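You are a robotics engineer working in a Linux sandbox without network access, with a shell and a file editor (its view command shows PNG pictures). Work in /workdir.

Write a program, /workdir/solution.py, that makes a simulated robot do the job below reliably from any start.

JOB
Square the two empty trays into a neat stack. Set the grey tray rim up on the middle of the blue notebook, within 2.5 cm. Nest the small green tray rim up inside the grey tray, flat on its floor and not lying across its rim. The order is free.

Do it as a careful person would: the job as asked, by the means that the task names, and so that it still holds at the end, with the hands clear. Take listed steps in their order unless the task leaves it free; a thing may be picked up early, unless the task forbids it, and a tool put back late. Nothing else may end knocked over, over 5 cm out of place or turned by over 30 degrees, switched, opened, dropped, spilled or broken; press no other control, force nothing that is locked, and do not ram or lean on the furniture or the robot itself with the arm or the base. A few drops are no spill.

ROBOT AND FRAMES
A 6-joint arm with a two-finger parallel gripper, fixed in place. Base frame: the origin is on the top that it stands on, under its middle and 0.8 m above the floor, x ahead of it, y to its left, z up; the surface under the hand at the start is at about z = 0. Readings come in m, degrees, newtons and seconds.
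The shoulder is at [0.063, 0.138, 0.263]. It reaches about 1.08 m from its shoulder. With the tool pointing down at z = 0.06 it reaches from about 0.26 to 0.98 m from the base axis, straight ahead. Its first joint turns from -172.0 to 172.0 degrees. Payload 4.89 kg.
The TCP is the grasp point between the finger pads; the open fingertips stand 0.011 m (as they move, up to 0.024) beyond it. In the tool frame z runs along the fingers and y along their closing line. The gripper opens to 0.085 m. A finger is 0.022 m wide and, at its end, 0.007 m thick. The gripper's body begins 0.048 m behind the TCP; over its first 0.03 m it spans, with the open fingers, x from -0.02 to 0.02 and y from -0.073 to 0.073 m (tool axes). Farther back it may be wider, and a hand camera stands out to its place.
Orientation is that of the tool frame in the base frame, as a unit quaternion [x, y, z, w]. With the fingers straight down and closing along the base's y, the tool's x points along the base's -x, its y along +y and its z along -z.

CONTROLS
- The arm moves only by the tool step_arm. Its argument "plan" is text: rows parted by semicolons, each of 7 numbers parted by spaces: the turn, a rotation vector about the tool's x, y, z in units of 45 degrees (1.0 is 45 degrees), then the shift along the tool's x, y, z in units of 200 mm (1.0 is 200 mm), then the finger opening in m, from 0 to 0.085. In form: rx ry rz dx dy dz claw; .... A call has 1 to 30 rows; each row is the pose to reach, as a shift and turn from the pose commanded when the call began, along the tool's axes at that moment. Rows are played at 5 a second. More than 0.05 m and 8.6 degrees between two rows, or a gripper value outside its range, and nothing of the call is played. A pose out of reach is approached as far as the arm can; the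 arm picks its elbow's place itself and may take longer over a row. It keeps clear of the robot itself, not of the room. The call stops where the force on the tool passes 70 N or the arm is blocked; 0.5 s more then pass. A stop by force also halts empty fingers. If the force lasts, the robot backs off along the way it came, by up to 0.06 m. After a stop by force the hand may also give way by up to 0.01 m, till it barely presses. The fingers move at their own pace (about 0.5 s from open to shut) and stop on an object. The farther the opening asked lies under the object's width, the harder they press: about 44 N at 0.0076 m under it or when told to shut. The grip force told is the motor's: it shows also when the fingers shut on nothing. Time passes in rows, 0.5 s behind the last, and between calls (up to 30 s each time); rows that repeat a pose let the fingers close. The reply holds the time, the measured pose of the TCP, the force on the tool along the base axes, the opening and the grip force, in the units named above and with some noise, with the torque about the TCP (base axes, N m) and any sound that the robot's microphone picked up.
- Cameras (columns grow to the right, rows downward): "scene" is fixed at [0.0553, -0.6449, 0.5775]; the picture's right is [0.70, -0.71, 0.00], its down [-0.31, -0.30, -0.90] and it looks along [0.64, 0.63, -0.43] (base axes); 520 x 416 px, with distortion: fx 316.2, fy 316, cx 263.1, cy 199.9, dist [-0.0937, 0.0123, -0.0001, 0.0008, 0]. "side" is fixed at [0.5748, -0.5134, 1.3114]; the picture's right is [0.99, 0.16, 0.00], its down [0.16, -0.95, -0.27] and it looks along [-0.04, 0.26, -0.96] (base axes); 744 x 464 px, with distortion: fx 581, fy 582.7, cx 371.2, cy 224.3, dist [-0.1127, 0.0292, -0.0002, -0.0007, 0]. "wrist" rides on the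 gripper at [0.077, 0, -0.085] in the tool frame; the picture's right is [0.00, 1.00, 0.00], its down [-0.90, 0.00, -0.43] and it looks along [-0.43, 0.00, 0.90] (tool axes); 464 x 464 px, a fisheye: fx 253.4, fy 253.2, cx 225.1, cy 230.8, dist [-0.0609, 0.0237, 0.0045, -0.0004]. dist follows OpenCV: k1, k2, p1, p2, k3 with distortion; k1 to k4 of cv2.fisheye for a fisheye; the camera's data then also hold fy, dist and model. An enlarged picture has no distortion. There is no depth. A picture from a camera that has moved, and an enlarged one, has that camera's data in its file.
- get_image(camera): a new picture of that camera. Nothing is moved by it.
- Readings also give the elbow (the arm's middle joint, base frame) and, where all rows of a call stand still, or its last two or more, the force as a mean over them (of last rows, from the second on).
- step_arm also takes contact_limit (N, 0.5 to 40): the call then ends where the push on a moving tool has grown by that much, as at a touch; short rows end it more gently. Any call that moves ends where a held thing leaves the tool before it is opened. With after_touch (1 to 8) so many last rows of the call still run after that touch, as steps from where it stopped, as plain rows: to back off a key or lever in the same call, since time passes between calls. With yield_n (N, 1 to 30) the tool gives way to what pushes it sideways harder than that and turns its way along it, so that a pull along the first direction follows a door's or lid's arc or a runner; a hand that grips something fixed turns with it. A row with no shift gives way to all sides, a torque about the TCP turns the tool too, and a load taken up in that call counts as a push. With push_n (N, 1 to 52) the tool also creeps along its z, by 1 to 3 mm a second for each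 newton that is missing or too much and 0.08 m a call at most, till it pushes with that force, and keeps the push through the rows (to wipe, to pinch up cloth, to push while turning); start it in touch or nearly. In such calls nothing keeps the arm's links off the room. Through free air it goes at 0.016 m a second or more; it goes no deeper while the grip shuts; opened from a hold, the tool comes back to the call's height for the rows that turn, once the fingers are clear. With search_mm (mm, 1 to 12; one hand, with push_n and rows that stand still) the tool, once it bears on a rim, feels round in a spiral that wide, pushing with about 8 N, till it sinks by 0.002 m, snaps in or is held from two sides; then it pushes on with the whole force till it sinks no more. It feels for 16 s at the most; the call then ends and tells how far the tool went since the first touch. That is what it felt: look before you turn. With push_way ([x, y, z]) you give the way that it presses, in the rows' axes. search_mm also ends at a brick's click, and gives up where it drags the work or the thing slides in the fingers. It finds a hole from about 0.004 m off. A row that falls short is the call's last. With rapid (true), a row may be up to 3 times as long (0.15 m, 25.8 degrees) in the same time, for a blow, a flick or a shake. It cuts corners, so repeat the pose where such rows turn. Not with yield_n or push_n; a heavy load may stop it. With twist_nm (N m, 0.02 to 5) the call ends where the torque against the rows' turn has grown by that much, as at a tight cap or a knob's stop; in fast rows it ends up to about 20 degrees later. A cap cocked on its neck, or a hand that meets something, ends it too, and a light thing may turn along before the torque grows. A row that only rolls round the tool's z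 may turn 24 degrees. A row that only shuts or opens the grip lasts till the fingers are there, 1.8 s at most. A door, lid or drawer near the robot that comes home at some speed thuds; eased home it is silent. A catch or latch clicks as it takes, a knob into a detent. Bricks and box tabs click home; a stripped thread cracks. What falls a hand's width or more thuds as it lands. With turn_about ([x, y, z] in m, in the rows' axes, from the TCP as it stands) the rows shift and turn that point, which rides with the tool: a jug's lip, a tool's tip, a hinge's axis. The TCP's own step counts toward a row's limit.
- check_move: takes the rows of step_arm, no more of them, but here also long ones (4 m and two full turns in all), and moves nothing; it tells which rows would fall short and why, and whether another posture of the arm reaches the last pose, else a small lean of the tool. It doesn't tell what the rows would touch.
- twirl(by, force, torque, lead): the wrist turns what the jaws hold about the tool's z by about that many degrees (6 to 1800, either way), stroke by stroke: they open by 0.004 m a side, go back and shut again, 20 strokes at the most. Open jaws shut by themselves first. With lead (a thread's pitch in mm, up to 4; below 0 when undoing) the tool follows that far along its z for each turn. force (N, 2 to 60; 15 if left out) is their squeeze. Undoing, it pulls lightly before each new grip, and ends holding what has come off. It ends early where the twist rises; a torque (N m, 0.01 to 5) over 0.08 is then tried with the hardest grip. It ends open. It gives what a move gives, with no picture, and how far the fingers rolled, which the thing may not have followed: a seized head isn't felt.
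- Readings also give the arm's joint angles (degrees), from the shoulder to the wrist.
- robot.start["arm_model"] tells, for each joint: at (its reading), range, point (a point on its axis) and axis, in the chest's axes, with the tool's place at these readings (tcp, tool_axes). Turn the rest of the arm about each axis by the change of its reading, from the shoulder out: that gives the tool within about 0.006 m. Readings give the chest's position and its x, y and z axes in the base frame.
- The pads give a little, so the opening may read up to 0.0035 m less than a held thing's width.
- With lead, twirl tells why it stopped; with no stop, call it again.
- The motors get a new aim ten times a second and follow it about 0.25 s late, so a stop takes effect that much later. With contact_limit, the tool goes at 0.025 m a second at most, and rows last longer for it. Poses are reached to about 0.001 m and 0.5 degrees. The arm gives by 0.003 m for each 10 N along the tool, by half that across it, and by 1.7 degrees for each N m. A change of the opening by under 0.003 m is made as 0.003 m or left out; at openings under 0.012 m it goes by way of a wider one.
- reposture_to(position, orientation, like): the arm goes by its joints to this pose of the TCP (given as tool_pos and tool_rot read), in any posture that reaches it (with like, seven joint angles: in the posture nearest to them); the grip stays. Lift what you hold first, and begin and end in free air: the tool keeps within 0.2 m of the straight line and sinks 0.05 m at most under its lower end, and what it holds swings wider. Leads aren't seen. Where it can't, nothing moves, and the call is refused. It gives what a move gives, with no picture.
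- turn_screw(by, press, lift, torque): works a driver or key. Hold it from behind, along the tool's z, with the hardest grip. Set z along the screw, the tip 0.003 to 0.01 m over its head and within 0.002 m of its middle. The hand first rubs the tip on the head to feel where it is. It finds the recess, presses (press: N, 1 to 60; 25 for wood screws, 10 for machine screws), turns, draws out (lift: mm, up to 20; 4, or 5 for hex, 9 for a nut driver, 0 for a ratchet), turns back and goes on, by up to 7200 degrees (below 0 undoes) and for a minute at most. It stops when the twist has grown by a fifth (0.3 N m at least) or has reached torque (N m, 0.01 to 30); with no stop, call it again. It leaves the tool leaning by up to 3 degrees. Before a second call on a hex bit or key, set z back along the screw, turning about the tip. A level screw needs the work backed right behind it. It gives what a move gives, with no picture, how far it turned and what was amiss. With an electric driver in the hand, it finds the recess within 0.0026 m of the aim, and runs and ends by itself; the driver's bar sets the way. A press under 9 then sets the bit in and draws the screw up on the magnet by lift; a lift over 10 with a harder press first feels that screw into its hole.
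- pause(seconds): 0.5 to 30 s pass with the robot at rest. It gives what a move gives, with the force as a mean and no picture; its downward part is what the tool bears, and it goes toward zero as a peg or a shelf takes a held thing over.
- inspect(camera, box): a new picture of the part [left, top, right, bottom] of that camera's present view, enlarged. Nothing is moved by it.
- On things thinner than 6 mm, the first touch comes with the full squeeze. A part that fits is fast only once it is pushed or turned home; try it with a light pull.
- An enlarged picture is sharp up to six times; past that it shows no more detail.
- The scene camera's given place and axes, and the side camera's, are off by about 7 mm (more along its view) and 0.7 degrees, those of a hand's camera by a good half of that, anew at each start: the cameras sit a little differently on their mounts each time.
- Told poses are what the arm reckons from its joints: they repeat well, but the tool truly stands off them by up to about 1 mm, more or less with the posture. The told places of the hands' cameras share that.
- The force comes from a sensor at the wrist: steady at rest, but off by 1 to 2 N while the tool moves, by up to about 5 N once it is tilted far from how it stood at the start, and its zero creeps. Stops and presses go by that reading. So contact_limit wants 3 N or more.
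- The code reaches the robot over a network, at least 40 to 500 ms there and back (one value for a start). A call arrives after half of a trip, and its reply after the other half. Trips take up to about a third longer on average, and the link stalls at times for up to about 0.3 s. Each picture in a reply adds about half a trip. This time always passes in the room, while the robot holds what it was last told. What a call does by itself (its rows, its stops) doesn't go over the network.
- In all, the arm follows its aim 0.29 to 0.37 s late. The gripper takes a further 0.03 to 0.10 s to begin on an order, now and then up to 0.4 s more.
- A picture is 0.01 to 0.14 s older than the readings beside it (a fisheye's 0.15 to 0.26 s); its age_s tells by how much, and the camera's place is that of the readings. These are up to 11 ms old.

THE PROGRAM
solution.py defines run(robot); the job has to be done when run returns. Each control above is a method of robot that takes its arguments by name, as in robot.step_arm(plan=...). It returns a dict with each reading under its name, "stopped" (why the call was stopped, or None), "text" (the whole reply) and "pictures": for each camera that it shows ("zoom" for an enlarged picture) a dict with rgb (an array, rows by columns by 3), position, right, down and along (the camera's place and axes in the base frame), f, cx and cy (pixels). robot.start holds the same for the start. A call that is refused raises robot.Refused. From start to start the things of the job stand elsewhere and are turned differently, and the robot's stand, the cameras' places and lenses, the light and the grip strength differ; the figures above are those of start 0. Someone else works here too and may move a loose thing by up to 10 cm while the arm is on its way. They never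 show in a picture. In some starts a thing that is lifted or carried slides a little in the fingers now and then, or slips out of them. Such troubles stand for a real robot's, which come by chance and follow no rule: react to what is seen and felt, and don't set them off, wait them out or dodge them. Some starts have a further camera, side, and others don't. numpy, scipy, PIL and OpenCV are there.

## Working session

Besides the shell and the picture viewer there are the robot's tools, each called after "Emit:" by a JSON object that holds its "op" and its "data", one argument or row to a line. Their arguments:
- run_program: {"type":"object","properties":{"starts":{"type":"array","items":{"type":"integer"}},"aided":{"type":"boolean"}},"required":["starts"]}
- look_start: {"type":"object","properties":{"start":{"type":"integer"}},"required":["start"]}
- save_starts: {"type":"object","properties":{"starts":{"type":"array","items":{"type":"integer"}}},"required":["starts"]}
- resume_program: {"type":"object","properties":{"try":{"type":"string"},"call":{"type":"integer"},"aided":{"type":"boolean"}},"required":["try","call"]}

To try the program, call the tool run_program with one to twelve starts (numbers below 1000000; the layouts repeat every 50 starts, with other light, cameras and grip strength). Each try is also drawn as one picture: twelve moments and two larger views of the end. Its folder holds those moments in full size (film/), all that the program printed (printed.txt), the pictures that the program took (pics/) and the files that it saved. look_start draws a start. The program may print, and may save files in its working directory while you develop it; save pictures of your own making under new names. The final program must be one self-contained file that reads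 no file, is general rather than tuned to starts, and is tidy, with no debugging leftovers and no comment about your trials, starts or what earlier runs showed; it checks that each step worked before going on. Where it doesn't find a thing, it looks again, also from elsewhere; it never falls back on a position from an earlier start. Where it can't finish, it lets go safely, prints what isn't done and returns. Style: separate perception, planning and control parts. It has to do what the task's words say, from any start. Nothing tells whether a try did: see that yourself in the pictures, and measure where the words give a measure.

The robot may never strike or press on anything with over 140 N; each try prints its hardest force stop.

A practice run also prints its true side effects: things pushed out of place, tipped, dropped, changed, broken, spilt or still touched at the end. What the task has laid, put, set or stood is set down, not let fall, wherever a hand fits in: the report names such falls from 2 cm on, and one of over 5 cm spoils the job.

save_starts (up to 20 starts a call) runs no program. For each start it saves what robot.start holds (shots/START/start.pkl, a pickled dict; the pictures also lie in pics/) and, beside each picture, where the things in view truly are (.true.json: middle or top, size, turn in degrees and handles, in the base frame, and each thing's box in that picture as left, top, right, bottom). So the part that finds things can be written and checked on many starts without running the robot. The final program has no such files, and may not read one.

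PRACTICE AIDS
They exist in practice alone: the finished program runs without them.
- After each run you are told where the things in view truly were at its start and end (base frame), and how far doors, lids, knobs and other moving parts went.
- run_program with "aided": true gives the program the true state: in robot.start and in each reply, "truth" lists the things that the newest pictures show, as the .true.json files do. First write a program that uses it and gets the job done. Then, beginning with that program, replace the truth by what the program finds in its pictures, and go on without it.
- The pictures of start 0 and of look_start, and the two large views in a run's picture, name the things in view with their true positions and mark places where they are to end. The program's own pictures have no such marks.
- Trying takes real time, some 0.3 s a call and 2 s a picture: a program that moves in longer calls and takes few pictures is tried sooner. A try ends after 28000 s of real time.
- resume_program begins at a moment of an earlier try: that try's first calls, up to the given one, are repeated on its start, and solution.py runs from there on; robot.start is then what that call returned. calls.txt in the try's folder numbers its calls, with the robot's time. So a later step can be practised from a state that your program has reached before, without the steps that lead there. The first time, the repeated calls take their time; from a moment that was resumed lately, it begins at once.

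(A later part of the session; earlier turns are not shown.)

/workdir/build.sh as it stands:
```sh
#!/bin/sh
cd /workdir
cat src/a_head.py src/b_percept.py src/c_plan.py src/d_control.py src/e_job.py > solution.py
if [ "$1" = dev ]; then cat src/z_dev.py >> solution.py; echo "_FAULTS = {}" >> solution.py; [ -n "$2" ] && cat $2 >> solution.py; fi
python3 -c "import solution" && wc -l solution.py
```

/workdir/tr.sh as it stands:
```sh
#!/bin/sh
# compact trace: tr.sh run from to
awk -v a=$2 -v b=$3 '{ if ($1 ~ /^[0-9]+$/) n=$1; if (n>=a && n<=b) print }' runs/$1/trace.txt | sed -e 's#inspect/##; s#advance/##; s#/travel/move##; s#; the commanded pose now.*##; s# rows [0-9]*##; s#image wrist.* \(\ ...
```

Emit:
{"op": "run_program", "data": {
  "starts": [52,56,61,65,69,72],
  "aided": true
}}

```text
start 52: the program ran to its end; ended at 226 s after 133 calls; force stops 0; side effects: none; picture: runs/021_start52/film.png
truly, at the start (base frame, m): grey cell tray middle [0.3, -0.22, 0.008], turned 70.0 degrees; notebook middle [0.628, -0.256, 0.007], turned 124.0 degrees; green pass tray middle [0.305, -0.211, 0.023], turned 10.0 degrees; soldering iron middle [0.441, -0.023, 0.139], turned 94.0 degrees; prototype circuit board middle [0.496, -0.017, 0.051], turned 2.0 degrees; alligator clip lever middle [0.499, 0.007, 0.058], turned to -0.2 degrees (shut -3.0, open 22.0); alligator clip lever middle [0.612, 0.026, 0.063], turned to -0.1 degrees (shut 0.0, open 22.0); alligator clip middle [0.499, 0.021, 0.055], turned to -0.0 degrees (shut 0.0, open 90.0); helping hands bar middle [0.552, 0.056, 0.067], turned to 0.0 degrees (shut 0.0, open 35.0); alligator clip middle [0.612, 0.034, 0.06], turned to 0.0 degrees (shut 0.0, open 90.0); syringe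 plunger middle [0.522, 0.001, 0.017], slid to 0.0 (shut 0.0, open 0.027); tweezers arm middle [0.566, -0.031, 0.007], turned to -0.0 degrees (shut 0.0, open 2.0); solder paste syringe middle [0.578, 0.0, 0.015], turned 0.0 degrees; bare circuit board middle [0.503, -0.069, 0.004], turned -180.0 degrees; tweezers middle [0.565, -0.033, 0.004], turned 0.0 degrees; iron rest middle [0.398, 0.007, 0.099], turned 0.0 degrees
truly, at the end (base frame, m): grey cell tray middle [0.721, -0.227, 0.021], turned 33.0 degrees; notebook middle [0.724, -0.229, 0.007], turned 123.0 degrees; green pass tray middle [0.727, -0.221, 0.024], turned 33.0 degrees; antistatic brush middle [0.815, -0.082, 0.008], turned 0.0 degrees; hot plate switch middle [0.858, -0.058, 0.03], turned to -12.0 degrees (shut -12.0, open 12.0); tweezers middle [0.565, -0.033, 0.004], turned 0.0 degrees; reflow hot plate middle [0.82, 0.01, 0.036], turned 0.0 degrees; tweezers arm middle [0.566, -0.031, 0.007], turned to -0.0 degrees (shut 0.0, open 2.0); alligator clip lever middle [0.612, 0.026, 0.063], turned to -0.1 degrees (shut 0.0, open 22.0); bare circuit board middle [0.503, -0.069, 0.004], turned -180.0 degrees; solder paste syringe middle [0.578, 0.0, 0.015], turned 0.0 degrees; prototype circuit board middle [0.496, -0.017, 0.051], turned 2.0 degrees; resistor middle [0.481, -0.036, 0.004], turned 0.0 degrees; helping hands bar middle [0.552, 0.056, 0.067], turned to 0.0 degrees (shut 0.0, open 35.0); soldering iron middle [0.441, -0.023, 0.139], turned 94.0 degrees; test key middle [1.045, -0.07, 0.022], slid to -0.0 (shut 0.0, open 0.002)
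truly, parts that move: alligator clip lever turns from -3 (shut) to 22 (open) degrees: -0.2 at the start, -0.2 to -0.2 on the way, -0.2 at the end; alligator clip lever turns from 0 (shut) to 22 (open) degrees: -0.1 at the start, -0.1 to -0.1 on the way, -0.1 at the end; alligator clip turns from 0 (shut) to 90 (open) degrees: -0 at the start, -0 to -0 on the way, -0 at the end; helping hands bar turns from 0 (shut) to 35 (open) degrees: 0 at the start, 0 to 0 on the way, 0 at the end; alligator clip turns from 0 (shut) to 90 (open) degrees: 0 at the start, 0 to 0 on the way, 0 at the end; syringe plunger slides from 0 (shut) to 27 (open) mm: 0 at the start, 0 to 0 on the way, 0 at the end; tweezers arm turns from 0 (shut) to 2 (open) degrees: -0 at the start, -0 to -0 on the way, -0 at the end; alligator clip turns from 0 (shut) to 90 (open) degrees: -0 at the start, -0 to -0 on the way, -0 at the end
57 103.1 Setback: the move was stopped in row 10: the held thing left the tool.
80 137.8 Setback: the move was stopped in row 4: the held thing left the tool.
98 169.1 Setback: the move was stopped in row 9: the held thing left the tool.
133 225.6 Done: the trays are nested and stand on the middle of the notebook.

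start 56: the program ran to its end; ended at 121 s after 70 calls; force stops 0; side effects: none; picture: runs/021_start56/film.png
truly, at the start (base frame, m): grey cell tray middle [0.3, -0.22, 0.008], turned 70.0 degrees; notebook middle [0.591, -0.26, 0.007], turned 179.0 degrees; green pass tray middle [0.305, -0.211, 0.023], turned 10.0 degrees; soldering iron middle [0.441, -0.023, 0.139], turned 94.0 degrees; alligator clip lever middle [0.499, 0.007, 0.058], turned to -0.2 degrees (shut -3.0, open 22.0); prototype circuit board middle [0.496, -0.017, 0.051], turned 2.0 degrees; alligator clip middle [0.499, 0.021, 0.055], turned to -0.0 degrees (shut 0.0, open 90.0); helping hands bar middle [0.552, 0.056, 0.067], turned to 0.0 degrees (shut 0.0, open 35.0); alligator clip lever middle [0.612, 0.026, 0.063], turned to -0.1 degrees (shut 0.0, open 22.0); alligator clip middle [0.612, 0.034, 0.06], turned to 0.0 degrees (shut 0.0, open 90.0); syringe plunger middle [0.522, 0.001, 0.017], slid to 0.0 (shut 0.0, open 0.027); iron rest middle [0.398, 0.007, 0.099], turned 0.0 degrees; bare circuit board middle [0.503, -0.069, 0.004], turned -180.0 degrees; solder paste syringe middle [0.578, 0.0, 0.015], turned 0.0 degrees; tweezers arm middle [0.566, -0.031, 0.007], turned to -0.0 degrees (shut 0.0, open 2.0); tweezers middle [0.565, -0.033, 0.004], turned 0.0 degrees
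truly, at the end (base frame, m): grey cell tray middle [0.589, -0.262, 0.021], turned 89.0 degrees; notebook middle [0.591, -0.26, 0.007], turned 178.0 degrees; green pass tray middle [0.589, -0.259, 0.024], turned -91.0 degrees; bare circuit board middle [0.503, -0.069, 0.004], turned -180.0 degrees; tweezers middle [0.565, -0.033, 0.004], turned 0.0 degrees; tweezers arm middle [0.566, -0.031, 0.007], turned to -0.0 degrees (shut 0.0, open 2.0); prototype circuit board middle [0.496, -0.017, 0.051], turned 2.0 degrees; soldering iron middle [0.441, -0.023, 0.139], turned 94.0 degrees; solder paste syringe middle [0.578, 0.0, 0.015], turned 0.0 degrees; antistatic brush middle [0.815, -0.082, 0.008], turned 0.0 degrees; alligator clip lever middle [0.612, 0.026, 0.063], turned to -0.1 degrees (shut 0.0, open 22.0); syringe plunger middle [0.522, 0.001, 0.017], slid to 0.0 (shut 0.0, open 0.027); hot plate switch middle [0.858, -0.058, 0.03], turned to -12.0 degrees (shut -12.0, open 12.0); helping hands bar middle [0.552, 0.056, 0.067], turned to 0.0 degrees (shut 0.0, open 35.0); reflow hot plate middle [0.82, 0.01, 0.036], turned 0.0 degrees; iron rest middle [0.398, 0.007, 0.099], turned 0.0 degrees
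truly, parts that move: alligator clip lever turns from -3 (shut) to 22 (open) degrees: -0.2 at the start, -0.2 to -0.2 on the way, -0.2 at the end; alligator clip turns from 0 (shut) to 90 (open) degrees: -0 at the start, -0 to -0 on the way, -0 at the end; helping hands bar turns from 0 (shut) to 35 (open) degrees: 0 at the start, 0 to 0 on the way, 0 at the end; alligator clip lever turns from 0 (shut) to 22 (open) degrees: -0.1 at the start, -0.1 to -0.1 on the way, -0.1 at the end; alligator clip turns from 0 (shut) to 90 (open) degrees: 0 at the start, 0 to 0 on the way, 0 at the end; syringe plunger slides from 0 (shut) to 27 (open) mm: 0 at the start, 0 to 0 on the way, 0 at the end; tweezers arm turns from 0 (shut) to 2 (open) degrees: -0 at the start, -0 to -0 on the way, -0 at the end; alligator clip lever turns from -3 (shut) to 22 (open) degrees: -0.2 at the start, -0.2 to -0.2 on the way, -0.2 at the end
70 121.2 Done: the trays are nested and stand on the middle of the notebook.

start 61: the program ran to its end; ended at 120 s after 72 calls; force stops 0; side effects: none; picture: runs/021_start61/film.png
truly, at the start (base frame, m): grey cell tray middle [0.35, -0.22, 0.008], turned 70.0 degrees; notebook middle [0.705, -0.262, 0.007], turned -123.0 degrees; green pass tray middle [0.355, -0.211, 0.023], turned 10.0 degrees
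truly, at the end (base frame, m): grey cell tray middle [0.705, -0.265, 0.021], turned 147.0 degrees; notebook middle [0.705, -0.262, 0.007], turned -123.0 degrees; green pass tray middle [0.701, -0.263, 0.024], turned 147.0 degrees; antistatic brush middle [0.865, -0.082, 0.008], turned 0.0 degrees; hot plate switch middle [0.908, -0.058, 0.03], turned to -12.0 degrees (shut -12.0, open 12.0); tweezers middle [0.615, -0.033, 0.004], turned 0.0 degrees; tweezers arm middle [0.616, -0.031, 0.007], turned to -0.0 degrees (shut 0.0, open 2.0); bare circuit board middle [0.553, -0.069, 0.004], turned -180.0 degrees; alligator clip lever middle [0.662, 0.026, 0.063], turned to -0.1 degrees (shut 0.0, open 22.0); reflow hot plate middle [0.87, 0.01, 0.036], turned 0.0 degrees; solder paste syringe middle [0.628, 0.0, 0.015], turned 0.0 degrees; prototype circuit board middle [0.546, -0.017, 0.051], turned 2.0 degrees; syringe plunger middle [0.572, 0.001, 0.017], slid to 0.0 (shut 0.0, open 0.027); alligator clip lever middle [0.549, 0.007, 0.058], turned to -0.2 degrees (shut -3.0, open 22.0); soldering iron middle [0.491, -0.023, 0.139], turned 94.0 degrees; helping hands bar middle [0.602, 0.056, 0.067], turned to 0.0 degrees (shut 0.0, open 35.0)
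truly, parts that move: alligator clip lever turns from -3 (shut) to 22 (open) degrees: -0.2 at the start, -0.2 to -0.2 on the way, -0.2 at the end; tweezers arm turns from 0 (shut) to 2 (open) degrees: -0 at the start, -0 to -0 on the way, -0 at the end; alligator clip turns from 0 (shut) to 90 (open) degrees: -0 at the start, -0 to -0 on the way, 0 at the end; syringe plunger slides from 0 (shut) to 27 (open) mm: 0 at the start, 0 to 0 on the way, 0 at the end; alligator clip lever turns from -3 (shut) to 22 (open) degrees: -0.2 at the start, -0.2 to -0.2 on the way, -0.2 at the end; alligator clip lever turns from 0 (shut) to 22 (open) degrees: -0.1 at the start, -0.1 to -0.1 on the way, -0.1 at the end; helping hands bar turns from 0 (shut) to 35 (open) degrees: 0 at the start, 0 to 0 on the way, 0 at the end; temperature dial turns from -120 (shut) to 120 (open) degrees: -120 at the start, -120 to -120 on the way, -120 at the end
72 120.0 Done: the trays are nested and stand on the middle of the notebook.

start 65: the program ran to its end; ended at 156 s after 98 calls; force stops 0; side effects: none; picture: runs/021_start65/film.png
truly, at the start (base frame, m): grey cell tray middle [0.35, -0.22, 0.008], turned 70.0 degrees; notebook middle [0.686, -0.247, 0.007], turned 117.0 degrees; green pass tray middle [0.355, -0.211, 0.023], turned 10.0 degrees; extractor arm middle [0.314, 0.226, 0.257], turned to 0.0 degrees (shut 0.0, open 40.0); helping hands bar middle [0.602, 0.056, 0.067], turned to 0.0 degrees (shut 0.0, open 35.0); soldering iron middle [0.491, -0.023, 0.139], turned 94.0 degrees; alligator clip middle [0.662, 0.034, 0.06], turned to 0.0 degrees (shut 0.0, open 90.0); copper wire spool middle [0.606, 0.169, 0.012], turned 0.0 degrees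; alligator clip lever middle [0.662, 0.026, 0.063], turned to -0.1 degrees (shut 0.0, open 22.0); screwdriver middle [0.526, 0.185, 0.013], turned 0.0 degrees; alligator clip middle [0.549, 0.021, 0.055], turned to -0.0 degrees (shut 0.0, open 90.0); used solder braid middle [0.568, 0.161, 0.004], turned 0.0 degrees; alligator clip lever middle [0.549, 0.007, 0.058], turned to -0.2 degrees (shut -3.0, open 22.0); helping hands stand middle [0.608, 0.065, 0.033], turned 0.0 degrees; parts list middle [0.623, 0.268, 0.0], its own corners [[0.546, 0.219, 0.0], [0.694, 0.212, 0.0], [0.7, 0.317, 0.001], [0.552, 0.324, 0.0]], 100% lying open; meter dial middle [0.56, 0.367, 0.032], turned to -60.0 degrees (shut -60.0, open 60.0)
truly, at the end (base frame, m): grey cell tray middle [0.686, -0.244, 0.021], turned -153.0 degrees; notebook middle [0.686, -0.247, 0.007], turned 117.0 degrees; green pass tray middle [0.681, -0.247, 0.024], turned -152.0 degrees; antistatic brush middle [0.865, -0.082, 0.008], turned 0.0 degrees; tweezers middle [0.615, -0.033, 0.004], turned 0.0 degrees; hot plate switch middle [0.908, -0.058, 0.03], turned to -12.0 degrees (shut -12.0, open 12.0); tweezers arm middle [0.616, -0.031, 0.007], turned to -0.0 degrees (shut 0.0, open 2.0); bare circuit board middle [0.553, -0.069, 0.004], turned -180.0 degrees; alligator clip lever middle [0.662, 0.026, 0.063], turned to -0.1 degrees (shut 0.0, open 22.0); alligator clip middle [0.662, 0.034, 0.06], turned to 0.0 degrees (shut 0.0, open 90.0); solder paste syringe middle [0.628, 0.0, 0.015], turned 0.0 degrees; prototype circuit board middle [0.546, -0.017, 0.051], turned 2.0 degrees; reflow hot plate middle [0.87, 0.01, 0.036], turned 0.0 degrees; soldering iron middle [0.491, -0.023, 0.139], turned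 94.0 degrees; helping hands bar middle [0.602, 0.056, 0.067], turned to 0.0 degrees (shut 0.0, open 35.0); helping hands stand middle [0.608, 0.065, 0.033], turned 0.0 degrees
truly, parts that move: extractor arm turns from 0 (shut) to 40 (open) degrees: 0 at the start, 0 to 0 on the way, 0 at the end; helping hands bar turns from 0 (shut) to 35 (open) degrees: 0 at the start, 0 to 0 on the way, 0 at the end; alligator clip turns from 0 (shut) to 90 (open) degrees: 0 at the start, 0 to 0 on the way, 0 at the end; alligator clip lever turns from 0 (shut) to 22 (open) degrees: -0.1 at the start, -0.1 to -0.1 on the way, -0.1 at the end; alligator clip turns from 0 (shut) to 90 (open) degrees: -0 at the start, -0 to -0 on the way, -0 at the end; alligator clip lever turns from -3 (shut) to 22 (open) degrees: -0.2 at the start, -0.2 to -0.2 on the way, -0.2 at the end; meter dial turns from -60 (shut) to 60 (open) degrees: -60 at the start, -60 to -60 on the way, -60 at the end; syringe plunger slides from 0 (shut) to 27 (open) mm: 0 at the start, 0 to 0 on the way, 0 at the end
63 105.5 Setback: the move was stopped in row 5: the held thing left the tool.
98 156.0 Done: the trays are nested and stand on the middle of the notebook.

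start 69: the program ran to its end; ended at 161 s after 102 calls; force stops 0; side effects: none; picture: runs/021_start69/film.png
truly, at the start (base frame, m): grey cell tray middle [0.35, -0.22, 0.008], turned 70.0 degrees; notebook middle [0.658, -0.219, 0.007], turned -169.0 degrees; green pass tray middle [0.355, -0.211, 0.023], turned 10.0 degrees; soldering iron middle [0.491, -0.023, 0.139], turned 94.0 degrees; prototype circuit board middle [0.546, -0.017, 0.051], turned 2.0 degrees; alligator clip lever middle [0.549, 0.007, 0.058], turned to -0.2 degrees (shut -3.0, open 22.0); alligator clip middle [0.549, 0.021, 0.055], turned to -0.0 degrees (shut 0.0, open 90.0); bare circuit board middle [0.553, -0.069, 0.004], turned -180.0 degrees; helping hands bar middle [0.602, 0.056, 0.067], turned to 0.0 degrees (shut 0.0, open 35.0); iron rest middle [0.448, 0.007, 0.099], turned 0.0 degrees; syringe plunger middle [0.572, 0.001, 0.017], slid to 0.0 (shut 0.0, open 0.027); alligator clip lever middle [0.662, 0.026, 0.063], turned to -0.1 degrees (shut 0.0, open 22.0); tweezers arm middle [0.616, -0.031, 0.007], turned to -0.0 degrees (shut 0.0, open 2.0); alligator clip middle [0.662, 0.034, 0.06], turned to 0.0 degrees (shut 0.0, open 90.0); tweezers middle [0.615, -0.033, 0.004], turned 0.0 degrees; solder paste syringe middle [0.628, 0.0, 0.015], turned 0.0 degrees
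truly, at the end (base frame, m): grey cell tray middle [0.655, -0.219, 0.021], turned 101.0 degrees; notebook middle [0.658, -0.219, 0.007], turned -169.0 degrees; green pass tray middle [0.654, -0.215, 0.024], turned 102.0 degrees; tweezers middle [0.615, -0.033, 0.004], turned 0.0 degrees; tweezers arm middle [0.616, -0.031, 0.007], turned to -0.0 degrees (shut 0.0, open 2.0); bare circuit board middle [0.553, -0.069, 0.004], turned -180.0 degrees; prototype circuit board middle [0.546, -0.017, 0.051], turned 2.0 degrees; alligator clip lever middle [0.662, 0.026, 0.063], turned to -0.1 degrees (shut 0.0, open 22.0); soldering iron middle [0.491, -0.023, 0.139], turned 94.0 degrees; solder paste syringe middle [0.628, 0.0, 0.015], turned 0.0 degrees; alligator clip middle [0.662, 0.034, 0.06], turned to 0.0 degrees (shut 0.0, open 90.0); syringe plunger middle [0.572, 0.001, 0.017], slid to 0.0 (shut 0.0, open 0.027); helping hands bar middle [0.602, 0.056, 0.067], turned to 0.0 degrees (shut 0.0, open 35.0); helping hands stand middle [0.608, 0.065, 0.033], turned 0.0 degrees; iron rest middle [0.448, 0.007, 0.099], turned 0.0 degrees; antistatic brush middle [0.865, -0.082, 0.008], turned 0.0 degrees
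truly, parts that move: alligator clip lever turns from -3 (shut) to 22 (open) degrees: -0.2 at the start, -0.2 to -0.2 on the way, -0.2 at the end; alligator clip turns from 0 (shut) to 90 (open) degrees: -0 at the start, -0 to -0 on the way, -0 at the end; helping hands bar turns from 0 (shut) to 35 (open) degrees: 0 at the start, 0 to 0 on the way, 0 at the end; syringe plunger slides from 0 (shut) to 27 (open) mm: 0 at the start, 0 to 0 on the way, 0 at the end; alligator clip lever turns from 0 (shut) to 22 (open) degrees: -0.1 at the start, -0.1 to -0.1 on the way, -0.1 at the end; tweezers arm turns from 0 (shut) to 2 (open) degrees: -0 at the start, -0 to -0 on the way, -0 at the end; alligator clip turns from 0 (shut) to 90 (open) degrees: 0 at the start, 0 to 0 on the way, 0 at the end; alligator clip lever turns from -3 (shut) to 22 (open) degrees: -0.2 at the start, -0.2 to -0.2 on the way, -0.2 at the end
54 88.2 Setback: the move was stopped in row 4: the held thing left the tool.
71 113.5 Setback: the move was stopped in row 4: the held thing left the tool.
102 161.2 Done: the trays are nested and stand on the middle of the notebook.

start 72: the program ran to its end; ended at 127 s after 74 calls; force stops 0; side effects: none; picture: runs/021_start72/film.png
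truly, at the start (base frame, m): grey cell tray middle [0.3, -0.22, 0.008], turned 70.0 degrees; notebook middle [0.685, -0.248, 0.007], turned 81.0 degrees; green pass tray middle [0.305, -0.211, 0.023], turned 10.0 degrees; soldering iron middle [0.441, -0.023, 0.139], turned 94.0 degrees; prototype circuit board middle [0.496, -0.017, 0.051], turned 2.0 degrees; bare circuit board middle [0.503, -0.069, 0.004], turned -180.0 degrees; alligator clip lever middle [0.499, 0.007, 0.058], turned to -0.2 degrees (shut -3.0, open 22.0); alligator clip middle [0.499, 0.021, 0.055], turned to -0.0 degrees (shut 0.0, open 90.0); tweezers arm middle [0.566, -0.031, 0.007], turned to -0.0 degrees (shut 0.0, open 2.0); tweezers middle [0.565, -0.033, 0.004], turned 0.0 degrees; iron rest middle [0.398, 0.007, 0.099], turned 0.0 degrees; syringe plunger middle [0.522, 0.001, 0.017], slid to 0.0 (shut 0.0, open 0.027); alligator clip lever middle [0.612, 0.026, 0.063], turned to -0.1 degrees (shut 0.0, open 22.0); solder paste syringe middle [0.578, 0.0, 0.015], turned 0.0 degrees; helping hands bar middle [0.552, 0.056, 0.067], turned to 0.0 degrees (shut 0.0, open 35.0)
truly, at the end (base frame, m): grey cell tray middle [0.686, -0.245, 0.021], turned 171.0 degrees; notebook middle [0.685, -0.248, 0.007], turned 81.0 degrees; green pass tray middle [0.684, -0.244, 0.024], turned -9.0 degrees; antistatic brush middle [0.815, -0.082, 0.008], turned 0.0 degrees; hot plate switch middle [0.858, -0.058, 0.03], turned to -12.0 degrees (shut -12.0, open 12.0); tweezers middle [0.565, -0.033, 0.004], turned 0.0 degrees; reflow hot plate middle [0.82, 0.01, 0.036], turned 0.0 degrees; tweezers arm middle [0.566, -0.031, 0.007], turned to -0.0 degrees (shut 0.0, open 2.0); alligator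 clip lever middle [0.612, 0.026, 0.063], turned to -0.1 degrees (shut 0.0, open 22.0); bare circuit board middle [0.503, -0.069, 0.004], turned -180.0 degrees; solder paste syringe middle [0.578, 0.0, 0.015], turned 0.0 degrees; prototype circuit board middle [0.496, -0.017, 0.051], turned 2.0 degrees; syringe plunger middle [0.522, 0.001, 0.017], slid to 0.0 (shut 0.0, open 0.027); alligator clip lever middle [0.499, 0.007, 0.058], turned to -0.2 degrees (shut -3.0, open 22.0); helping hands bar middle [0.552, 0.056, 0.067], turned to 0.0 degrees (shut 0.0, open 35.0); soldering iron middle [0.441, -0.023, 0.139], turned 94.0 degrees
truly, parts that move: alligator clip lever turns from -3 (shut) to 22 (open) degrees: -0.2 at the start, -0.2 to -0.2 on the way, -0.2 at the end; alligator clip turns from 0 (shut) to 90 (open) degrees: -0 at the start, -0 to -0 on the way, 0 at the end; tweezers arm turns from 0 (shut) to 2 (open) degrees: -0 at the start, -0 to -0 on the way, -0 at the end; syringe plunger slides from 0 (shut) to 27 (open) mm: 0 at the start, 0 to 0 on the way, 0 at the end; alligator clip lever turns from 0 (shut) to 22 (open) degrees: -0.1 at the start, -0.1 to -0.1 on the way, -0.1 at the end; helping hands bar turns from 0 (shut) to 35 (open) degrees: 0 at the start, 0 to 0 on the way, 0 at the end; alligator clip lever turns from -3 (shut) to 22 (open) degrees: -0.2 at the start, -0.2 to -0.2 on the way, -0.2 at the end; temperature dial turns from -120 (shut) to 120 (open) degrees: -120 at the start, -120 to -120 on the way, -120 at the end
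74 126.6 Done: the trays are nested and stand on the middle of the notebook.
```

```bash
cd /workdir && for r in runs/018* runs/019* runs/020* runs/021*; do echo -n "$(basename $r): "; grep "pick/set_opening" $r/trace.txt | awk '{for(i=1;i<=NF;i++) if($i=="w" && $(i+1)<0.083 && $(i+2)>5) printf "%s/%s ", $(i+1), $(i+2)}'; echo " slips: $(grep -c 'left the tool; ' $r/trace.txt)"; done; ./tr.sh 021_start52 53 58 190; ./tr.sh 021_start52 77 81 190;  ./tr.sh 021_start52 94 99 190; ./tr.sh 021_start69 51 55 190
```

```text
018_start51: 0.0027/23.2 0.0801/27.2  slips: 0
018_start54: 0.0029/21.1 0.0799/20.1  slips: 0
018_start58: 0.0027/17.6 0.08/17.2  slips: 0
018_start60: 0.0027/22.9 0.08/27.2  slips: 0
018_start63: 0.0029/30.1 0.08/33.3 0.08/33.9  slips: 1
018_start67: 0.0028/30.6 0.08/35.0  slips: 0
018_start74: 0.0029/39.1 0.0801/42.0  slips: 0
018_start78: 0.0029/15.1 0.0799/13.5 0.0799/12.9  slips: 1
019_start50: 0.0029/24.7 0.0029/24.0 0.0799/17.4  slips: 1
019_start58: 0.0027/17.6 0.08/17.0 0.08/17.6 0.08/16.9  slips: 0
019_start77: 0.0028/38.8 0.0801/42.9  slips: 0
020_start58: 0.0027/17.6 0.08/17.2  slips: 0
020_start8: 0.0028/31.1 0.0801/21.7  slips: 0
021_start52: 0.0029/15.0 0.0799/19.6 0.0799/19.7 0.0799/18.9 0.0799/19.2  slips: 3
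021_start56: 0.0028/18.1 0.08/13.4  slips: 0
021_start61: 0.0028/30.2 0.0801/27.8  slips: 0
021_start65: 0.0028/27.6 0.0801/19.6 0.0801/19.8  slips: 1
021_start69: 0.0029/33.1 0.08/36.7 0.08/36.4 0.08/36.9  slips: 2
021_start72: 0.0029/20.7 0.0801/15.0  slips: 0
53 96.2 pick/pick/feel [0.3, -0.2229, 0.0183] yaw -110.8 tilt 0.2 j6 44.0 F [0.1, 0.0, 0.6] w 0.0852 0.0  
54 98.4 pick/pick/set_opening [0.2999, -0.2227, 0.0186] yaw -110.8 tilt 0.2 j6 44.0 F [0.0, -0.1, 0.3] w 0.0799 19.6  
55 pic #19
    held grey tray [ 3.000e+02 -2.217e+02 -2.000e-01] yaw 69.2 tilt 0.2 s1.00 n42  ERR [ 0.3  0.1 -0.2] -0.8 in hand [ -1.   -0.3 -18.8] tilt 0.2
56 100.4 pick/pick/rise/move [0.3, -0.2225, 0.0503] yaw -110.8 tilt 0.2 j6 44.0 F [0.3, -0.4, -1.4] w 0.0799 18.7  
      truth grey tray [0.3, -0.222, 0.04] 70.0 0
      truth green tray [0.301, -0.218, 0.042] 70.0 0
57 103.1 stand_on_notebook/stand_on_notebook/view_support/hover/move [0.493, -0.2416, 0.0511] yaw -132.0 tilt 0.3 j6 87.4 F [-0.1, 0.1, 0.1] w 0.0732 0.0 stopped in row 10: the held thing le
      truth grey tray [0.426, -0.236, 0.008] 55.0 0
      truth notebook [0.694, -0.237, 0.007] 123.0 0
      truth green tray [0.43, -0.232, 0.011] 54.0 0
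>>> Setback: the move was stopped in row 10: the held thing left the tool.
58 104.6 back_out/release/set_opening [0.4928, -0.2414, 0.0509] yaw -132.0 tilt 0.2 j6 87.4 F [-0.1, 0.4, 0.0] w 0.0852 0.2  
      truth notebook [0.724, -0.229, 0.007] 123.0 0
77 133.6 pick/pick/feel [0.4274, -0.2365, 0.0184] yaw -125.9 tilt 0.1 j6 75.3 F [0.0, 0.2, -0.1] w 0.0852 0.1  
78 135.8 pick/pick/set_opening [0.4274, -0.2365, 0.0187] yaw -125.8 tilt 0.1 j6 75.3 F [-0.3, 0.1, 0.8] w 0.0799 19.7  
79 pic #27
    held grey tray [ 4.272e+02 -2.358e+02 -1.000e-01] yaw 54.2 tilt 0.0 s1.00 n41  ERR [ 0.3 -0.  -0.1] -0.8 in hand [ -0.5  -0.6 -18.8] tilt 0.0
80 137.8 pick/pick/rise/move [0.4275, -0.2366, 0.0512] yaw -125.8 tilt 0.1 j6 75.3 F [0.0, 0.1, -0.6] w 0.0732 0.1 stopped in row 4: the held thing left the tool; the commanded pose is now t
      truth grey tray [0.427, -0.238, 0.008] 55.0 0
>>> Setback: the move was stopped in row 4: the held thing left the tool.
81 139.3 back_out/release/set_opening [0.4275, -0.2366, 0.0512] yaw -125.8 tilt 0.1 j6 75.3 F [-0.2, 0.0, -0.6] w 0.0852 0.1  
94 162.3 pick/pick/feel [0.4282, -0.2381, 0.0192] yaw 53.4 tilt 0.1 j6 -104.1 F [0.2, 0.2, 0.2] w 0.0852 0.0  
95 164.5 pick/pick/set_opening [0.4281, -0.2381, 0.0195] yaw 53.4 tilt 0.1 j6 -104.1 F [-0.3, 0.1, 0.2] w 0.0799 18.9  
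96 pic #32
    held grey tray [ 428.  -239.7   -0. ] yaw 53.7 tilt 0.3 s0.95 n41  ERR [-0.8 -1.8 -0. ] -0.3 in hand [ -1.4  -0.8 -19.5] tilt 0.3
97 166.5 pick/pick/rise/move [0.428, -0.2377, 0.0512] yaw 53.4 tilt 0.1 j6 -104.1 F [0.4, 0.1, -2.1] w 0.0799 19.2  
      truth grey tray [0.427, -0.238, 0.04] 54.0 0
      truth green tray [0.43, -0.232, 0.043] 53.0 0
98 169.1 stand_on_notebook/stand_on_notebook/view_support/hover/move [0.6164, -0.2315, 0.0518] yaw 40.1 tilt 0.5 j6 -75.3 F [-0.1, 0.0, -0.3] w 0.0732 0.0 stopped in row 9: the held thing le
      truth grey tray [0.546, -0.235, 0.016] 47.0 12
      truth green tray [0.549, -0.227, 0.018] 47.0 12
>>> Setback: the move was stopped in row 9: the held thing left the tool.
99 170.6 back_out/release/set_opening [0.6166, -0.2314, 0.0516] yaw 40.1 tilt 0.4 j6 -75.4 F [-0.3, 0.2, -0.1] w 0.0852 0.0  
51 85.3 pick/pick/feel [0.349, -0.2249, 0.0179] yaw -110.4 tilt 0.1 j6 51.1 F [0.2, -0.4, 0.0] w 0.0851 0.0  
52 86.6 pick/pick/set_opening [0.349, -0.2249, 0.0182] yaw -110.4 tilt 0.2 j6 51.0 F [0.6, 0.1, 2.3] w 0.08 36.7  
53 pic #19
    held grey tray [ 3.493e+02 -2.244e+02  2.000e-01] yaw 69.9 tilt 0.2 s1.00 n38  ERR [ 0.7 -0.   0.2] -0.1 in hand [ -0.6   0.1 -18. ] tilt 0.2
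54 88.2 pick/pick/rise/move [0.3491, -0.2245, 0.051] yaw -110.4 tilt 0.3 j6 51.0 F [0.1, 0.2, 0.7] w 0.0733 0.0 stopped in row 4: the held thing left the tool; the commanded pose is now the 
>>> Setback: the move was stopped in row 4: the held thing left the tool.
55 89.5 back_out/release/set_opening [0.3491, -0.2245, 0.051] yaw -110.4 tilt 0.3 j6 51.0 F [0.0, 0.2, 0.4] w 0.0851 0.2  
```

```bash
cd /workdir && ./build.sh && awk 'length>100 {print FILENAME": "FNR": "length}' solution.py; grep -n "truth\|open(\|pickle\|_FAULTS\|start [0-9]" solution.py; cp solution.py final_candidate.py; md5sum solution.py
```

```text
1075 solution.py
4f0e2dc9d9451cf7736af3daefab8e3d  solution.py
```

Emit:
{"op": "run_program", "data": {
  "starts": [30,31,32,33,34],
  "aided": false
}}

```text
start 30: the program ran to its end; ended at 132 s after 73 calls; force stops 0; side effects: none; picture: runs/022_start30/film.png
truly, at the start (base frame, m): grey cell tray middle [0.3, -0.22, 0.008], turned 70.0 degrees; notebook middle [0.614, -0.208, 0.007], turned -88.0 degrees; green pass tray middle [0.305, -0.211, 0.023], turned 10.0 degrees
truly, at the end (base frame, m): grey cell tray middle [0.616, -0.21, 0.021], turned -178.0 degrees; notebook middle [0.614, -0.208, 0.007], turned -88.0 degrees; green pass tray middle [0.62, -0.21, 0.024], turned -178.0 degrees; tweezers middle [0.565, -0.033, 0.004], turned 0.0 degrees; antistatic brush middle [0.815, -0.082, 0.008], turned 0.0 degrees; tweezers arm middle [0.566, -0.031, 0.007], turned to -0.0 degrees (shut 0.0, open 2.0); alligator clip lever middle [0.612, 0.026, 0.063], turned to -0.1 degrees (shut 0.0, open 22.0); alligator clip middle [0.612, 0.034, 0.06], turned to 0.0 degrees (shut 0.0, open 90.0); hot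 plate switch middle [0.858, -0.058, 0.03], turned to -12.0 degrees (shut -12.0, open 12.0); bare circuit board middle [0.503, -0.069, 0.004], turned -180.0 degrees; solder paste syringe middle [0.578, 0.0, 0.015], turned 0.0 degrees; prototype circuit board middle [0.496, -0.017, 0.051], turned 2.0 degrees; reflow hot plate middle [0.82, 0.01, 0.036], turned 0.0 degrees; alligator clip lever middle [0.499, 0.007, 0.058], turned to -0.2 degrees (shut -3.0, open 22.0); syringe plunger middle [0.522, 0.001, 0.017], slid to 0.0 (shut 0.0, open 0.027); resistor middle [0.481, -0.036, 0.004], turned 0.0 degrees
truly, parts that move: alligator clip lever turns from -3 (shut) to 22 (open) degrees: -0.2 at the start, -0.2 to -0.2 on the way, -0.2 at the end; alligator clip turns from 0 (shut) to 90 (open) degrees: -0 at the start, -0 to -0 on the way, 0 at the end; syringe plunger slides from 0 (shut) to 27 (open) mm: 0 at the start, 0 to 0 on the way, 0 at the end; tweezers arm turns from 0 (shut) to 2 (open) degrees: -0 at the start, -0 to -0 on the way, -0 at the end; helping hands bar turns from 0 (shut) to 35 (open) degrees: 0 at the start, 0 to 0 on the way, 0 at the end; alligator clip lever turns from 0 (shut) to 22 (open) degrees: -0.1 at the start, -0.1 to -0.1 on the way, -0.1 at the end; alligator clip lever turns from -3 (shut) to 22 (open) degrees: -0.2 at the start, -0.2 to -0.2 on the way, -0.2 at the end; alligator clip lever turns from 0 (shut) to 22 (open) degrees: -0.1 at the start, -0.1 to -0.1 on the way, -0.1 at the end
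Done: the trays are nested and stand on the middle of the notebook.

start 31: the program ran to its end; ended at 117 s after 74 calls; force stops 0; side effects: none; picture: runs/022_start31/film.png
truly, at the start (base frame, m): grey cell tray middle [0.3, -0.22, 0.008], turned 70.0 degrees; notebook middle [0.608, -0.245, 0.007], turned -60.0 degrees; green pass tray middle [0.305, -0.211, 0.023], turned 10.0 degrees
truly, at the end (base frame, m): grey cell tray middle [0.608, -0.249, 0.021], turned 30.0 degrees; notebook middle [0.608, -0.245, 0.007], turned -60.0 degrees; green pass tray middle [0.611, -0.248, 0.024], turned -150.0 degrees; bare circuit board middle [0.503, -0.069, 0.004], turned -180.0 degrees; soldering iron middle [0.441, -0.023, 0.139], turned 94.0 degrees; tweezers middle [0.565, -0.033, 0.004], turned 0.0 degrees; prototype circuit board middle [0.496, -0.017, 0.051], turned 2.0 degrees; tweezers arm middle [0.566, -0.031, 0.007], turned to -0.0 degrees (shut 0.0, open 2.0); resistor middle [0.481, -0.036, 0.004], turned 0.0 degrees; alligator clip lever middle [0.499, 0.007, 0.058], turned to -0.2 degrees (shut -3.0, open 22.0); solder paste syringe middle [0.578, 0.0, 0.015], turned 0.0 degrees; syringe plunger middle [0.522, 0.001, 0.017], slid to 0.0 (shut 0.0, open 0.027); alligator clip middle [0.499, 0.021, 0.055], turned to -0.0 degrees (shut 0.0, open 90.0); alligator clip lever middle [0.612, 0.026, 0.063], turned to -0.1 degrees (shut 0.0, open 22.0); alligator clip middle [0.612, 0.034, 0.06], turned to 0.0 degrees (shut 0.0, open 90.0); iron rest middle [0.398, 0.007, 0.099], turned 0.0 degrees
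truly, parts that move: alligator clip lever turns from -3 (shut) to 22 (open) degrees: -0.2 at the start, -0.2 to -0.2 on the way, -0.2 at the end; alligator clip turns from 0 (shut) to 90 (open) degrees: -0 at the start, -0 to -0 on the way, 0 at the end; tweezers arm turns from 0 (shut) to 2 (open) degrees: -0 at the start, -0 to -0 on the way, -0 at the end; syringe plunger slides from 0 (shut) to 27 (open) mm: 0 at the start, 0 to 0 on the way, 0 at the end; alligator clip lever turns from 0 (shut) to 22 (open) degrees: -0.1 at the start, -0.1 to -0.1 on the way, -0.1 at the end; helping hands bar turns from 0 (shut) to 35 (open) degrees: 0 at the start, 0 to 0 on the way, 0 at the end; alligator clip lever turns from -3 (shut) to 22 (open) degrees: -0.2 at the start, -0.2 to -0.2 on the way, -0.2 at the end; hot plate switch turns from -12 (shut) to 12 (open) degrees: -12 at the start, -12 to -12 on the way, -12 at the end
Done: the trays are nested and stand on the middle of the notebook.

start 32: the program ran to its end; ended at 158 s after 93 calls; force stops 0; side effects: none; picture: runs/022_start32/film.png
truly, at the start (base frame, m): grey cell tray middle [0.4, -0.22, 0.008], turned 70.0 degrees; notebook middle [0.77, -0.237, 0.007], turned -140.0 degrees; green pass tray middle [0.405, -0.211, 0.023], turned 10.0 degrees; screwdriver middle [0.576, 0.185, 0.013], turned 0.0 degrees; copper wire spool middle [0.656, 0.169, 0.012], turned 0.0 degrees; helping hands bar middle [0.652, 0.056, 0.067], turned to 0.0 degrees (shut 0.0, open 35.0); extractor arm middle [0.364, 0.226, 0.257], turned to 0.0 degrees (shut 0.0, open 40.0); used solder braid middle [0.618, 0.161, 0.004], turned 0.0 degrees; parts list middle [0.673, 0.268, 0.0],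 its own corners [[0.596, 0.219, 0.0], [0.744, 0.212, 0.0], [0.75, 0.317, 0.001], [0.602, 0.324, 0.0]], 100% lying open; meter dial middle [0.61, 0.367, 0.032], turned to -60.0 degrees (shut -60.0, open 60.0); blue hookup wire middle [0.72, 0.238, 0.001], turned 0.0 degrees; soldering iron middle [0.541, -0.023, 0.139], turned 94.0 degrees; alligator clip middle [0.599, 0.021, 0.055], turned to -0.0 degrees (shut 0.0, open 90.0); helping hands stand middle [0.658, 0.065, 0.033], turned 0.0 degrees; multimeter middle [0.61, 0.38, 0.014], turned 0.0 degrees; alligator clip middle [0.712, 0.034, 0.06], turned to 0.0 degrees (shut 0.0, open 90.0)
truly, at the end (base frame, m): grey cell tray middle [0.769, -0.24, 0.021], turned 130.0 degrees; notebook middle [0.77, -0.237, 0.007], turned -140.0 degrees; green pass tray middle [0.765, -0.237, 0.024], turned 130.0 degrees; tweezers middle [0.665, -0.033, 0.004], turned 0.0 degrees; bare circuit board middle [0.603, -0.069, 0.004], turned -180.0 degrees; tweezers arm middle [0.666, -0.031, 0.007], turned to -0.0 degrees (shut 0.0, open 2.0); antistatic brush middle [0.915, -0.082, 0.008], turned 0.0 degrees; prototype circuit board middle [0.596, -0.017, 0.051], turned 2.0 degrees; alligator clip lever middle [0.712, 0.026, 0.063], turned to -0.1 degrees (shut 0.0, open 22.0); solder paste syringe middle [0.678, 0.0, 0.015], turned 0.0 degrees; hot plate switch middle [0.958, -0.058, 0.03], turned to -12.0 degrees (shut -12.0, open 12.0); alligator clip middle [0.712, 0.034, 0.06], turned to 0.0 degrees (shut 0.0, open 90.0); soldering iron middle [0.541, -0.023, 0.139], turned 94.0 degrees; resistor middle [0.581, -0.036, 0.004], turned 0.0 degrees; chip inductor middle [0.626, -0.005, 0.004], turned 0.0 degrees; syringe plunger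 middle [0.622, 0.001, 0.017], slid to 0.0 (shut 0.0, open 0.027)
truly, parts that move: helping hands bar turns from 0 (shut) to 35 (open) degrees: 0 at the start, 0 to 0 on the way, 0 at the end; extractor arm turns from 0 (shut) to 40 (open) degrees: 0 at the start, 0 to 0 on the way, 0 at the end; meter dial turns from -60 (shut) to 60 (open) degrees: -60 at the start, -60 to -60 on the way, -60 at the end; alligator clip turns from 0 (shut) to 90 (open) degrees: -0 at the start, -0 to -0 on the way, -0 at the end; alligator clip turns from 0 (shut) to 90 (open) degrees: 0 at the start, 0 to 0 on the way, 0 at the end; alligator clip lever turns from -3 (shut) to 22 (open) degrees: -0.2 at the start, -0.2 to -0.2 on the way, -0.2 at the end; alligator clip lever turns from 0 (shut) to 22 (open) degrees: -0.1 at the start, -0.1 to -0.1 on the way, -0.1 at the end; syringe plunger slides from 0 (shut) to 27 (open) mm: 0 at the start, 0 to 0 on the way, 0 at the end
Setback: the move was stopped in row 4: the held thing left the tool.
Done: the trays are nested and stand on the middle of the notebook.

start 33: the program ran to its end; ended at 107 s after 68 calls; force stops 0; side effects: none; picture: runs/022_start33/film.png
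truly, at the start (base frame, m): grey cell tray middle [0.35, -0.22, 0.008], turned 70.0 degrees; notebook middle [0.747, -0.257, 0.007], turned -48.0 degrees; green pass tray middle [0.355, -0.211, 0.023], turned 10.0 degrees; soldering iron middle [0.491, -0.023, 0.139], turned 94.0 degrees; prototype circuit board middle [0.546, -0.017, 0.051], turned 2.0 degrees; alligator clip lever middle [0.549, 0.007, 0.058], turned to -0.2 degrees (shut -3.0, open 22.0); bare circuit board middle [0.553, -0.069, 0.004], turned -180.0 degrees; alligator clip lever middle [0.662, 0.026, 0.063], turned to -0.1 degrees (shut 0.0, open 22.0); alligator clip middle [0.549, 0.021, 0.055], turned to -0.0 degrees (shut 0.0, open 90.0); tweezers middle [0.615, -0.033, 0.004], turned 0.0 degrees; tweezers arm middle [0.616, -0.031, 0.007], turned to -0.0 degrees (shut 0.0, open 2.0); alligator clip middle [0.662, 0.034, 0.06], turned to 0.0 degrees (shut 0.0, open 90.0); syringe plunger middle [0.572, 0.001, 0.017], slid to 0.0 (shut 0.0, open 0.027); helping hands bar middle [0.602, 0.056, 0.067], turned to 0.0 degrees (shut 0.0, open 35.0); solder paste syringe middle [0.628, 0.0, 0.015], turned 0.0 degrees; iron rest middle [0.448, 0.007, 0.099], turned 0.0 degrees
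truly, at the end (base frame, m): grey cell tray middle [0.747, -0.26, 0.021], turned 42.0 degrees; notebook middle [0.747, -0.257, 0.007], turned -48.0 degrees; green pass tray middle [0.749, -0.257, 0.024], turned 41.0 degrees; tweezers middle [0.615, -0.033, 0.004], turned 0.0 degrees; bare circuit board middle [0.553, -0.069, 0.004], turned -180.0 degrees; tweezers arm middle [0.616, -0.031, 0.007], turned to -0.0 degrees (shut 0.0, open 2.0); antistatic brush middle [0.865, -0.082, 0.008], turned 0.0 degrees; alligator clip lever middle [0.662, 0.026, 0.063], turned to -0.1 degrees (shut 0.0, open 22.0); prototype circuit board middle [0.546, -0.017, 0.051], turned 2.0 degrees; hot plate switch middle [0.908, -0.058, 0.03], turned to -12.0 degrees (shut -12.0, open 12.0); solder paste syringe middle [0.628, 0.0, 0.015], turned 0.0 degrees; alligator clip middle [0.662, 0.034, 0.06], turned to 0.0 degrees (shut 0.0, open 90.0); resistor middle [0.531, -0.036, 0.004], turned 0.0 degrees; soldering iron middle [0.491, -0.023, 0.139], turned 94.0 degrees; syringe plunger middle [0.572, 0.001, 0.017], slid to 0.0 (shut 0.0, open 0.027); alligator clip lever middle [0.549, 0.007, 0.058], turned to -0.2 degrees (shut -3.0, open 22.0)
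truly, parts that move: alligator clip lever turns from -3 (shut) to 22 (open) degrees: -0.2 at the start, -0.2 to -0.2 on the way, -0.2 at the end; alligator clip lever turns from 0 (shut) to 22 (open) degrees: -0.1 at the start, -0.1 to -0.1 on the way, -0.1 at the end; alligator clip turns from 0 (shut) to 90 (open) degrees: -0 at the start, -0 to -0 on the way, -0 at the end; tweezers arm turns from 0 (shut) to 2 (open) degrees: -0 at the start, -0 to -0 on the way, -0 at the end; alligator clip turns from 0 (shut) to 90 (open) degrees: 0 at the start, 0 to 0 on the way, 0 at the end; syringe plunger slides from 0 (shut) to 27 (open) mm: 0 at the start, 0 to 0 on the way, 0 at the end; helping hands bar turns from 0 (shut) to 35 (open) degrees: 0 at the start, 0 to 0 on the way, 0 at the end; alligator clip lever turns from -3 (shut) to 22 (open) degrees: -0.2 at the start, -0.2 to -0.2 on the way, -0.2 at the end
Done: the trays are nested and stand on the middle of the notebook.

start 34: the program ran to its end; ended at 320 s after 187 calls; force stops 0; side effects: none; picture: runs/022_start34/film.png
truly, at the start (base frame, m): grey cell tray middle [0.35, -0.22, 0.008], turned 70.0 degrees; notebook middle [0.608, -0.264, 0.007], turned 16.0 degrees; green pass tray middle [0.355, -0.211, 0.023], turned 10.0 degrees; soldering iron middle [0.491, -0.023, 0.139], turned 94.0 degrees; bare circuit board middle [0.553, -0.069, 0.004], turned -180.0 degrees; prototype circuit board middle [0.546, -0.017, 0.051], turned 2.0 degrees; iron rest middle [0.448, 0.007, 0.099], turned 0.0 degrees; alligator clip lever middle [0.549, 0.007, 0.058], turned to -0.2 degrees (shut -3.0, open 22.0); alligator clip middle [0.549, 0.021, 0.055], turned to -0.0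 degrees (shut 0.0, open 90.0); tweezers arm middle [0.616, -0.031, 0.007], turned to -0.0 degrees (shut 0.0, open 2.0); tweezers middle [0.615, -0.033, 0.004], turned 0.0 degrees; syringe plunger middle [0.572, 0.001, 0.017], slid to 0.0 (shut 0.0, open 0.027); solder paste syringe middle [0.628, 0.0, 0.015], turned 0.0 degrees; alligator clip lever middle [0.662, 0.026, 0.063], turned to -0.1 degrees (shut 0.0, open 22.0); helping hands bar middle [0.602, 0.056, 0.067], turned to 0.0 degrees (shut 0.0, open 35.0)
truly, at the end (base frame, m): grey cell tray middle [0.612, -0.264, 0.021], turned 106.0 degrees; notebook middle [0.608, -0.264, 0.007], turned 16.0 degrees; green pass tray middle [0.612, -0.259, 0.024], turned 106.0 degrees; bare circuit board middle [0.553, -0.069, 0.004], turned -180.0 degrees; tweezers middle [0.615, -0.033, 0.004], turned 0.0 degrees; tweezers arm middle [0.616, -0.031, 0.007], turned to -0.0 degrees (shut 0.0, open 2.0); prototype circuit board middle [0.546, -0.017, 0.051], turned 2.0 degrees; soldering iron middle [0.491, -0.023, 0.139], turned 94.0 degrees; alligator clip lever middle [0.662, 0.026, 0.063], turned to -0.1 degrees (shut 0.0, open 22.0); solder paste syringe middle [0.628, 0.0, 0.015], turned 0.0 degrees; resistor middle [0.531, -0.036, 0.004], turned 0.0 degrees; alligator clip lever middle [0.549, 0.007, 0.058], turned to -0.2 degrees (shut -3.0, open 22.0); alligator clip middle [0.662, 0.034, 0.06], turned to 0.0 degrees (shut 0.0, open 90.0); syringe plunger middle [0.572, 0.001, 0.017], slid to 0.0 (shut 0.0, open 0.027); antistatic brush middle [0.865, -0.082, 0.008], turned 0.0 degrees; alligator clip middle [0.549, 0.021, 0.055], turned to -0.0 degrees (shut 0.0, open 90.0)
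truly, parts that move: alligator clip lever turns from -3 (shut) to 22 (open) degrees: -0.2 at the start, -0.2 to -0.2 on the way, -0.2 at the end; alligator clip turns from 0 (shut) to 90 (open) degrees: -0 at the start, -0 to -0 on the way, -0 at the end; tweezers arm turns from 0 (shut) to 2 (open) degrees: -0 at the start, -0 to -0 on the way, -0 at the end; syringe plunger slides from 0 (shut) to 27 (open) mm: 0 at the start, 0 to 0 on the way, 0 at the end; alligator clip lever turns from 0 (shut) to 22 (open) degrees: -0.1 at the start, -0.1 to -0.1 on the way, -0.1 at the end; helping hands bar turns from 0 (shut) to 35 (open) degrees: 0 at the start, 0 to 0 on the way, 0 at the end; alligator clip lever turns from -3 (shut) to 22 (open) degrees: -0.2 at the start, -0.2 to -0.2 on the way, -0.2 at the end; alligator clip lever turns from 0 (shut) to 22 (open) degrees: -0.1 at the start, -0.1 to -0.1 on the way, -0.1 at the end
Setback: the move was stopped in row 6: the held thing left the tool.
Setback: the green tray sits badly in the fingers.
Setback: the green tray sits badly in the fingers.
Setback: the green tray sits badly in the fingers.
Setback: the green tray sits badly in the fingers.
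Setback: the move was stopped in row 4: the held thing left the tool.
Done: the trays are nested and stand on the middle of the notebook.
```

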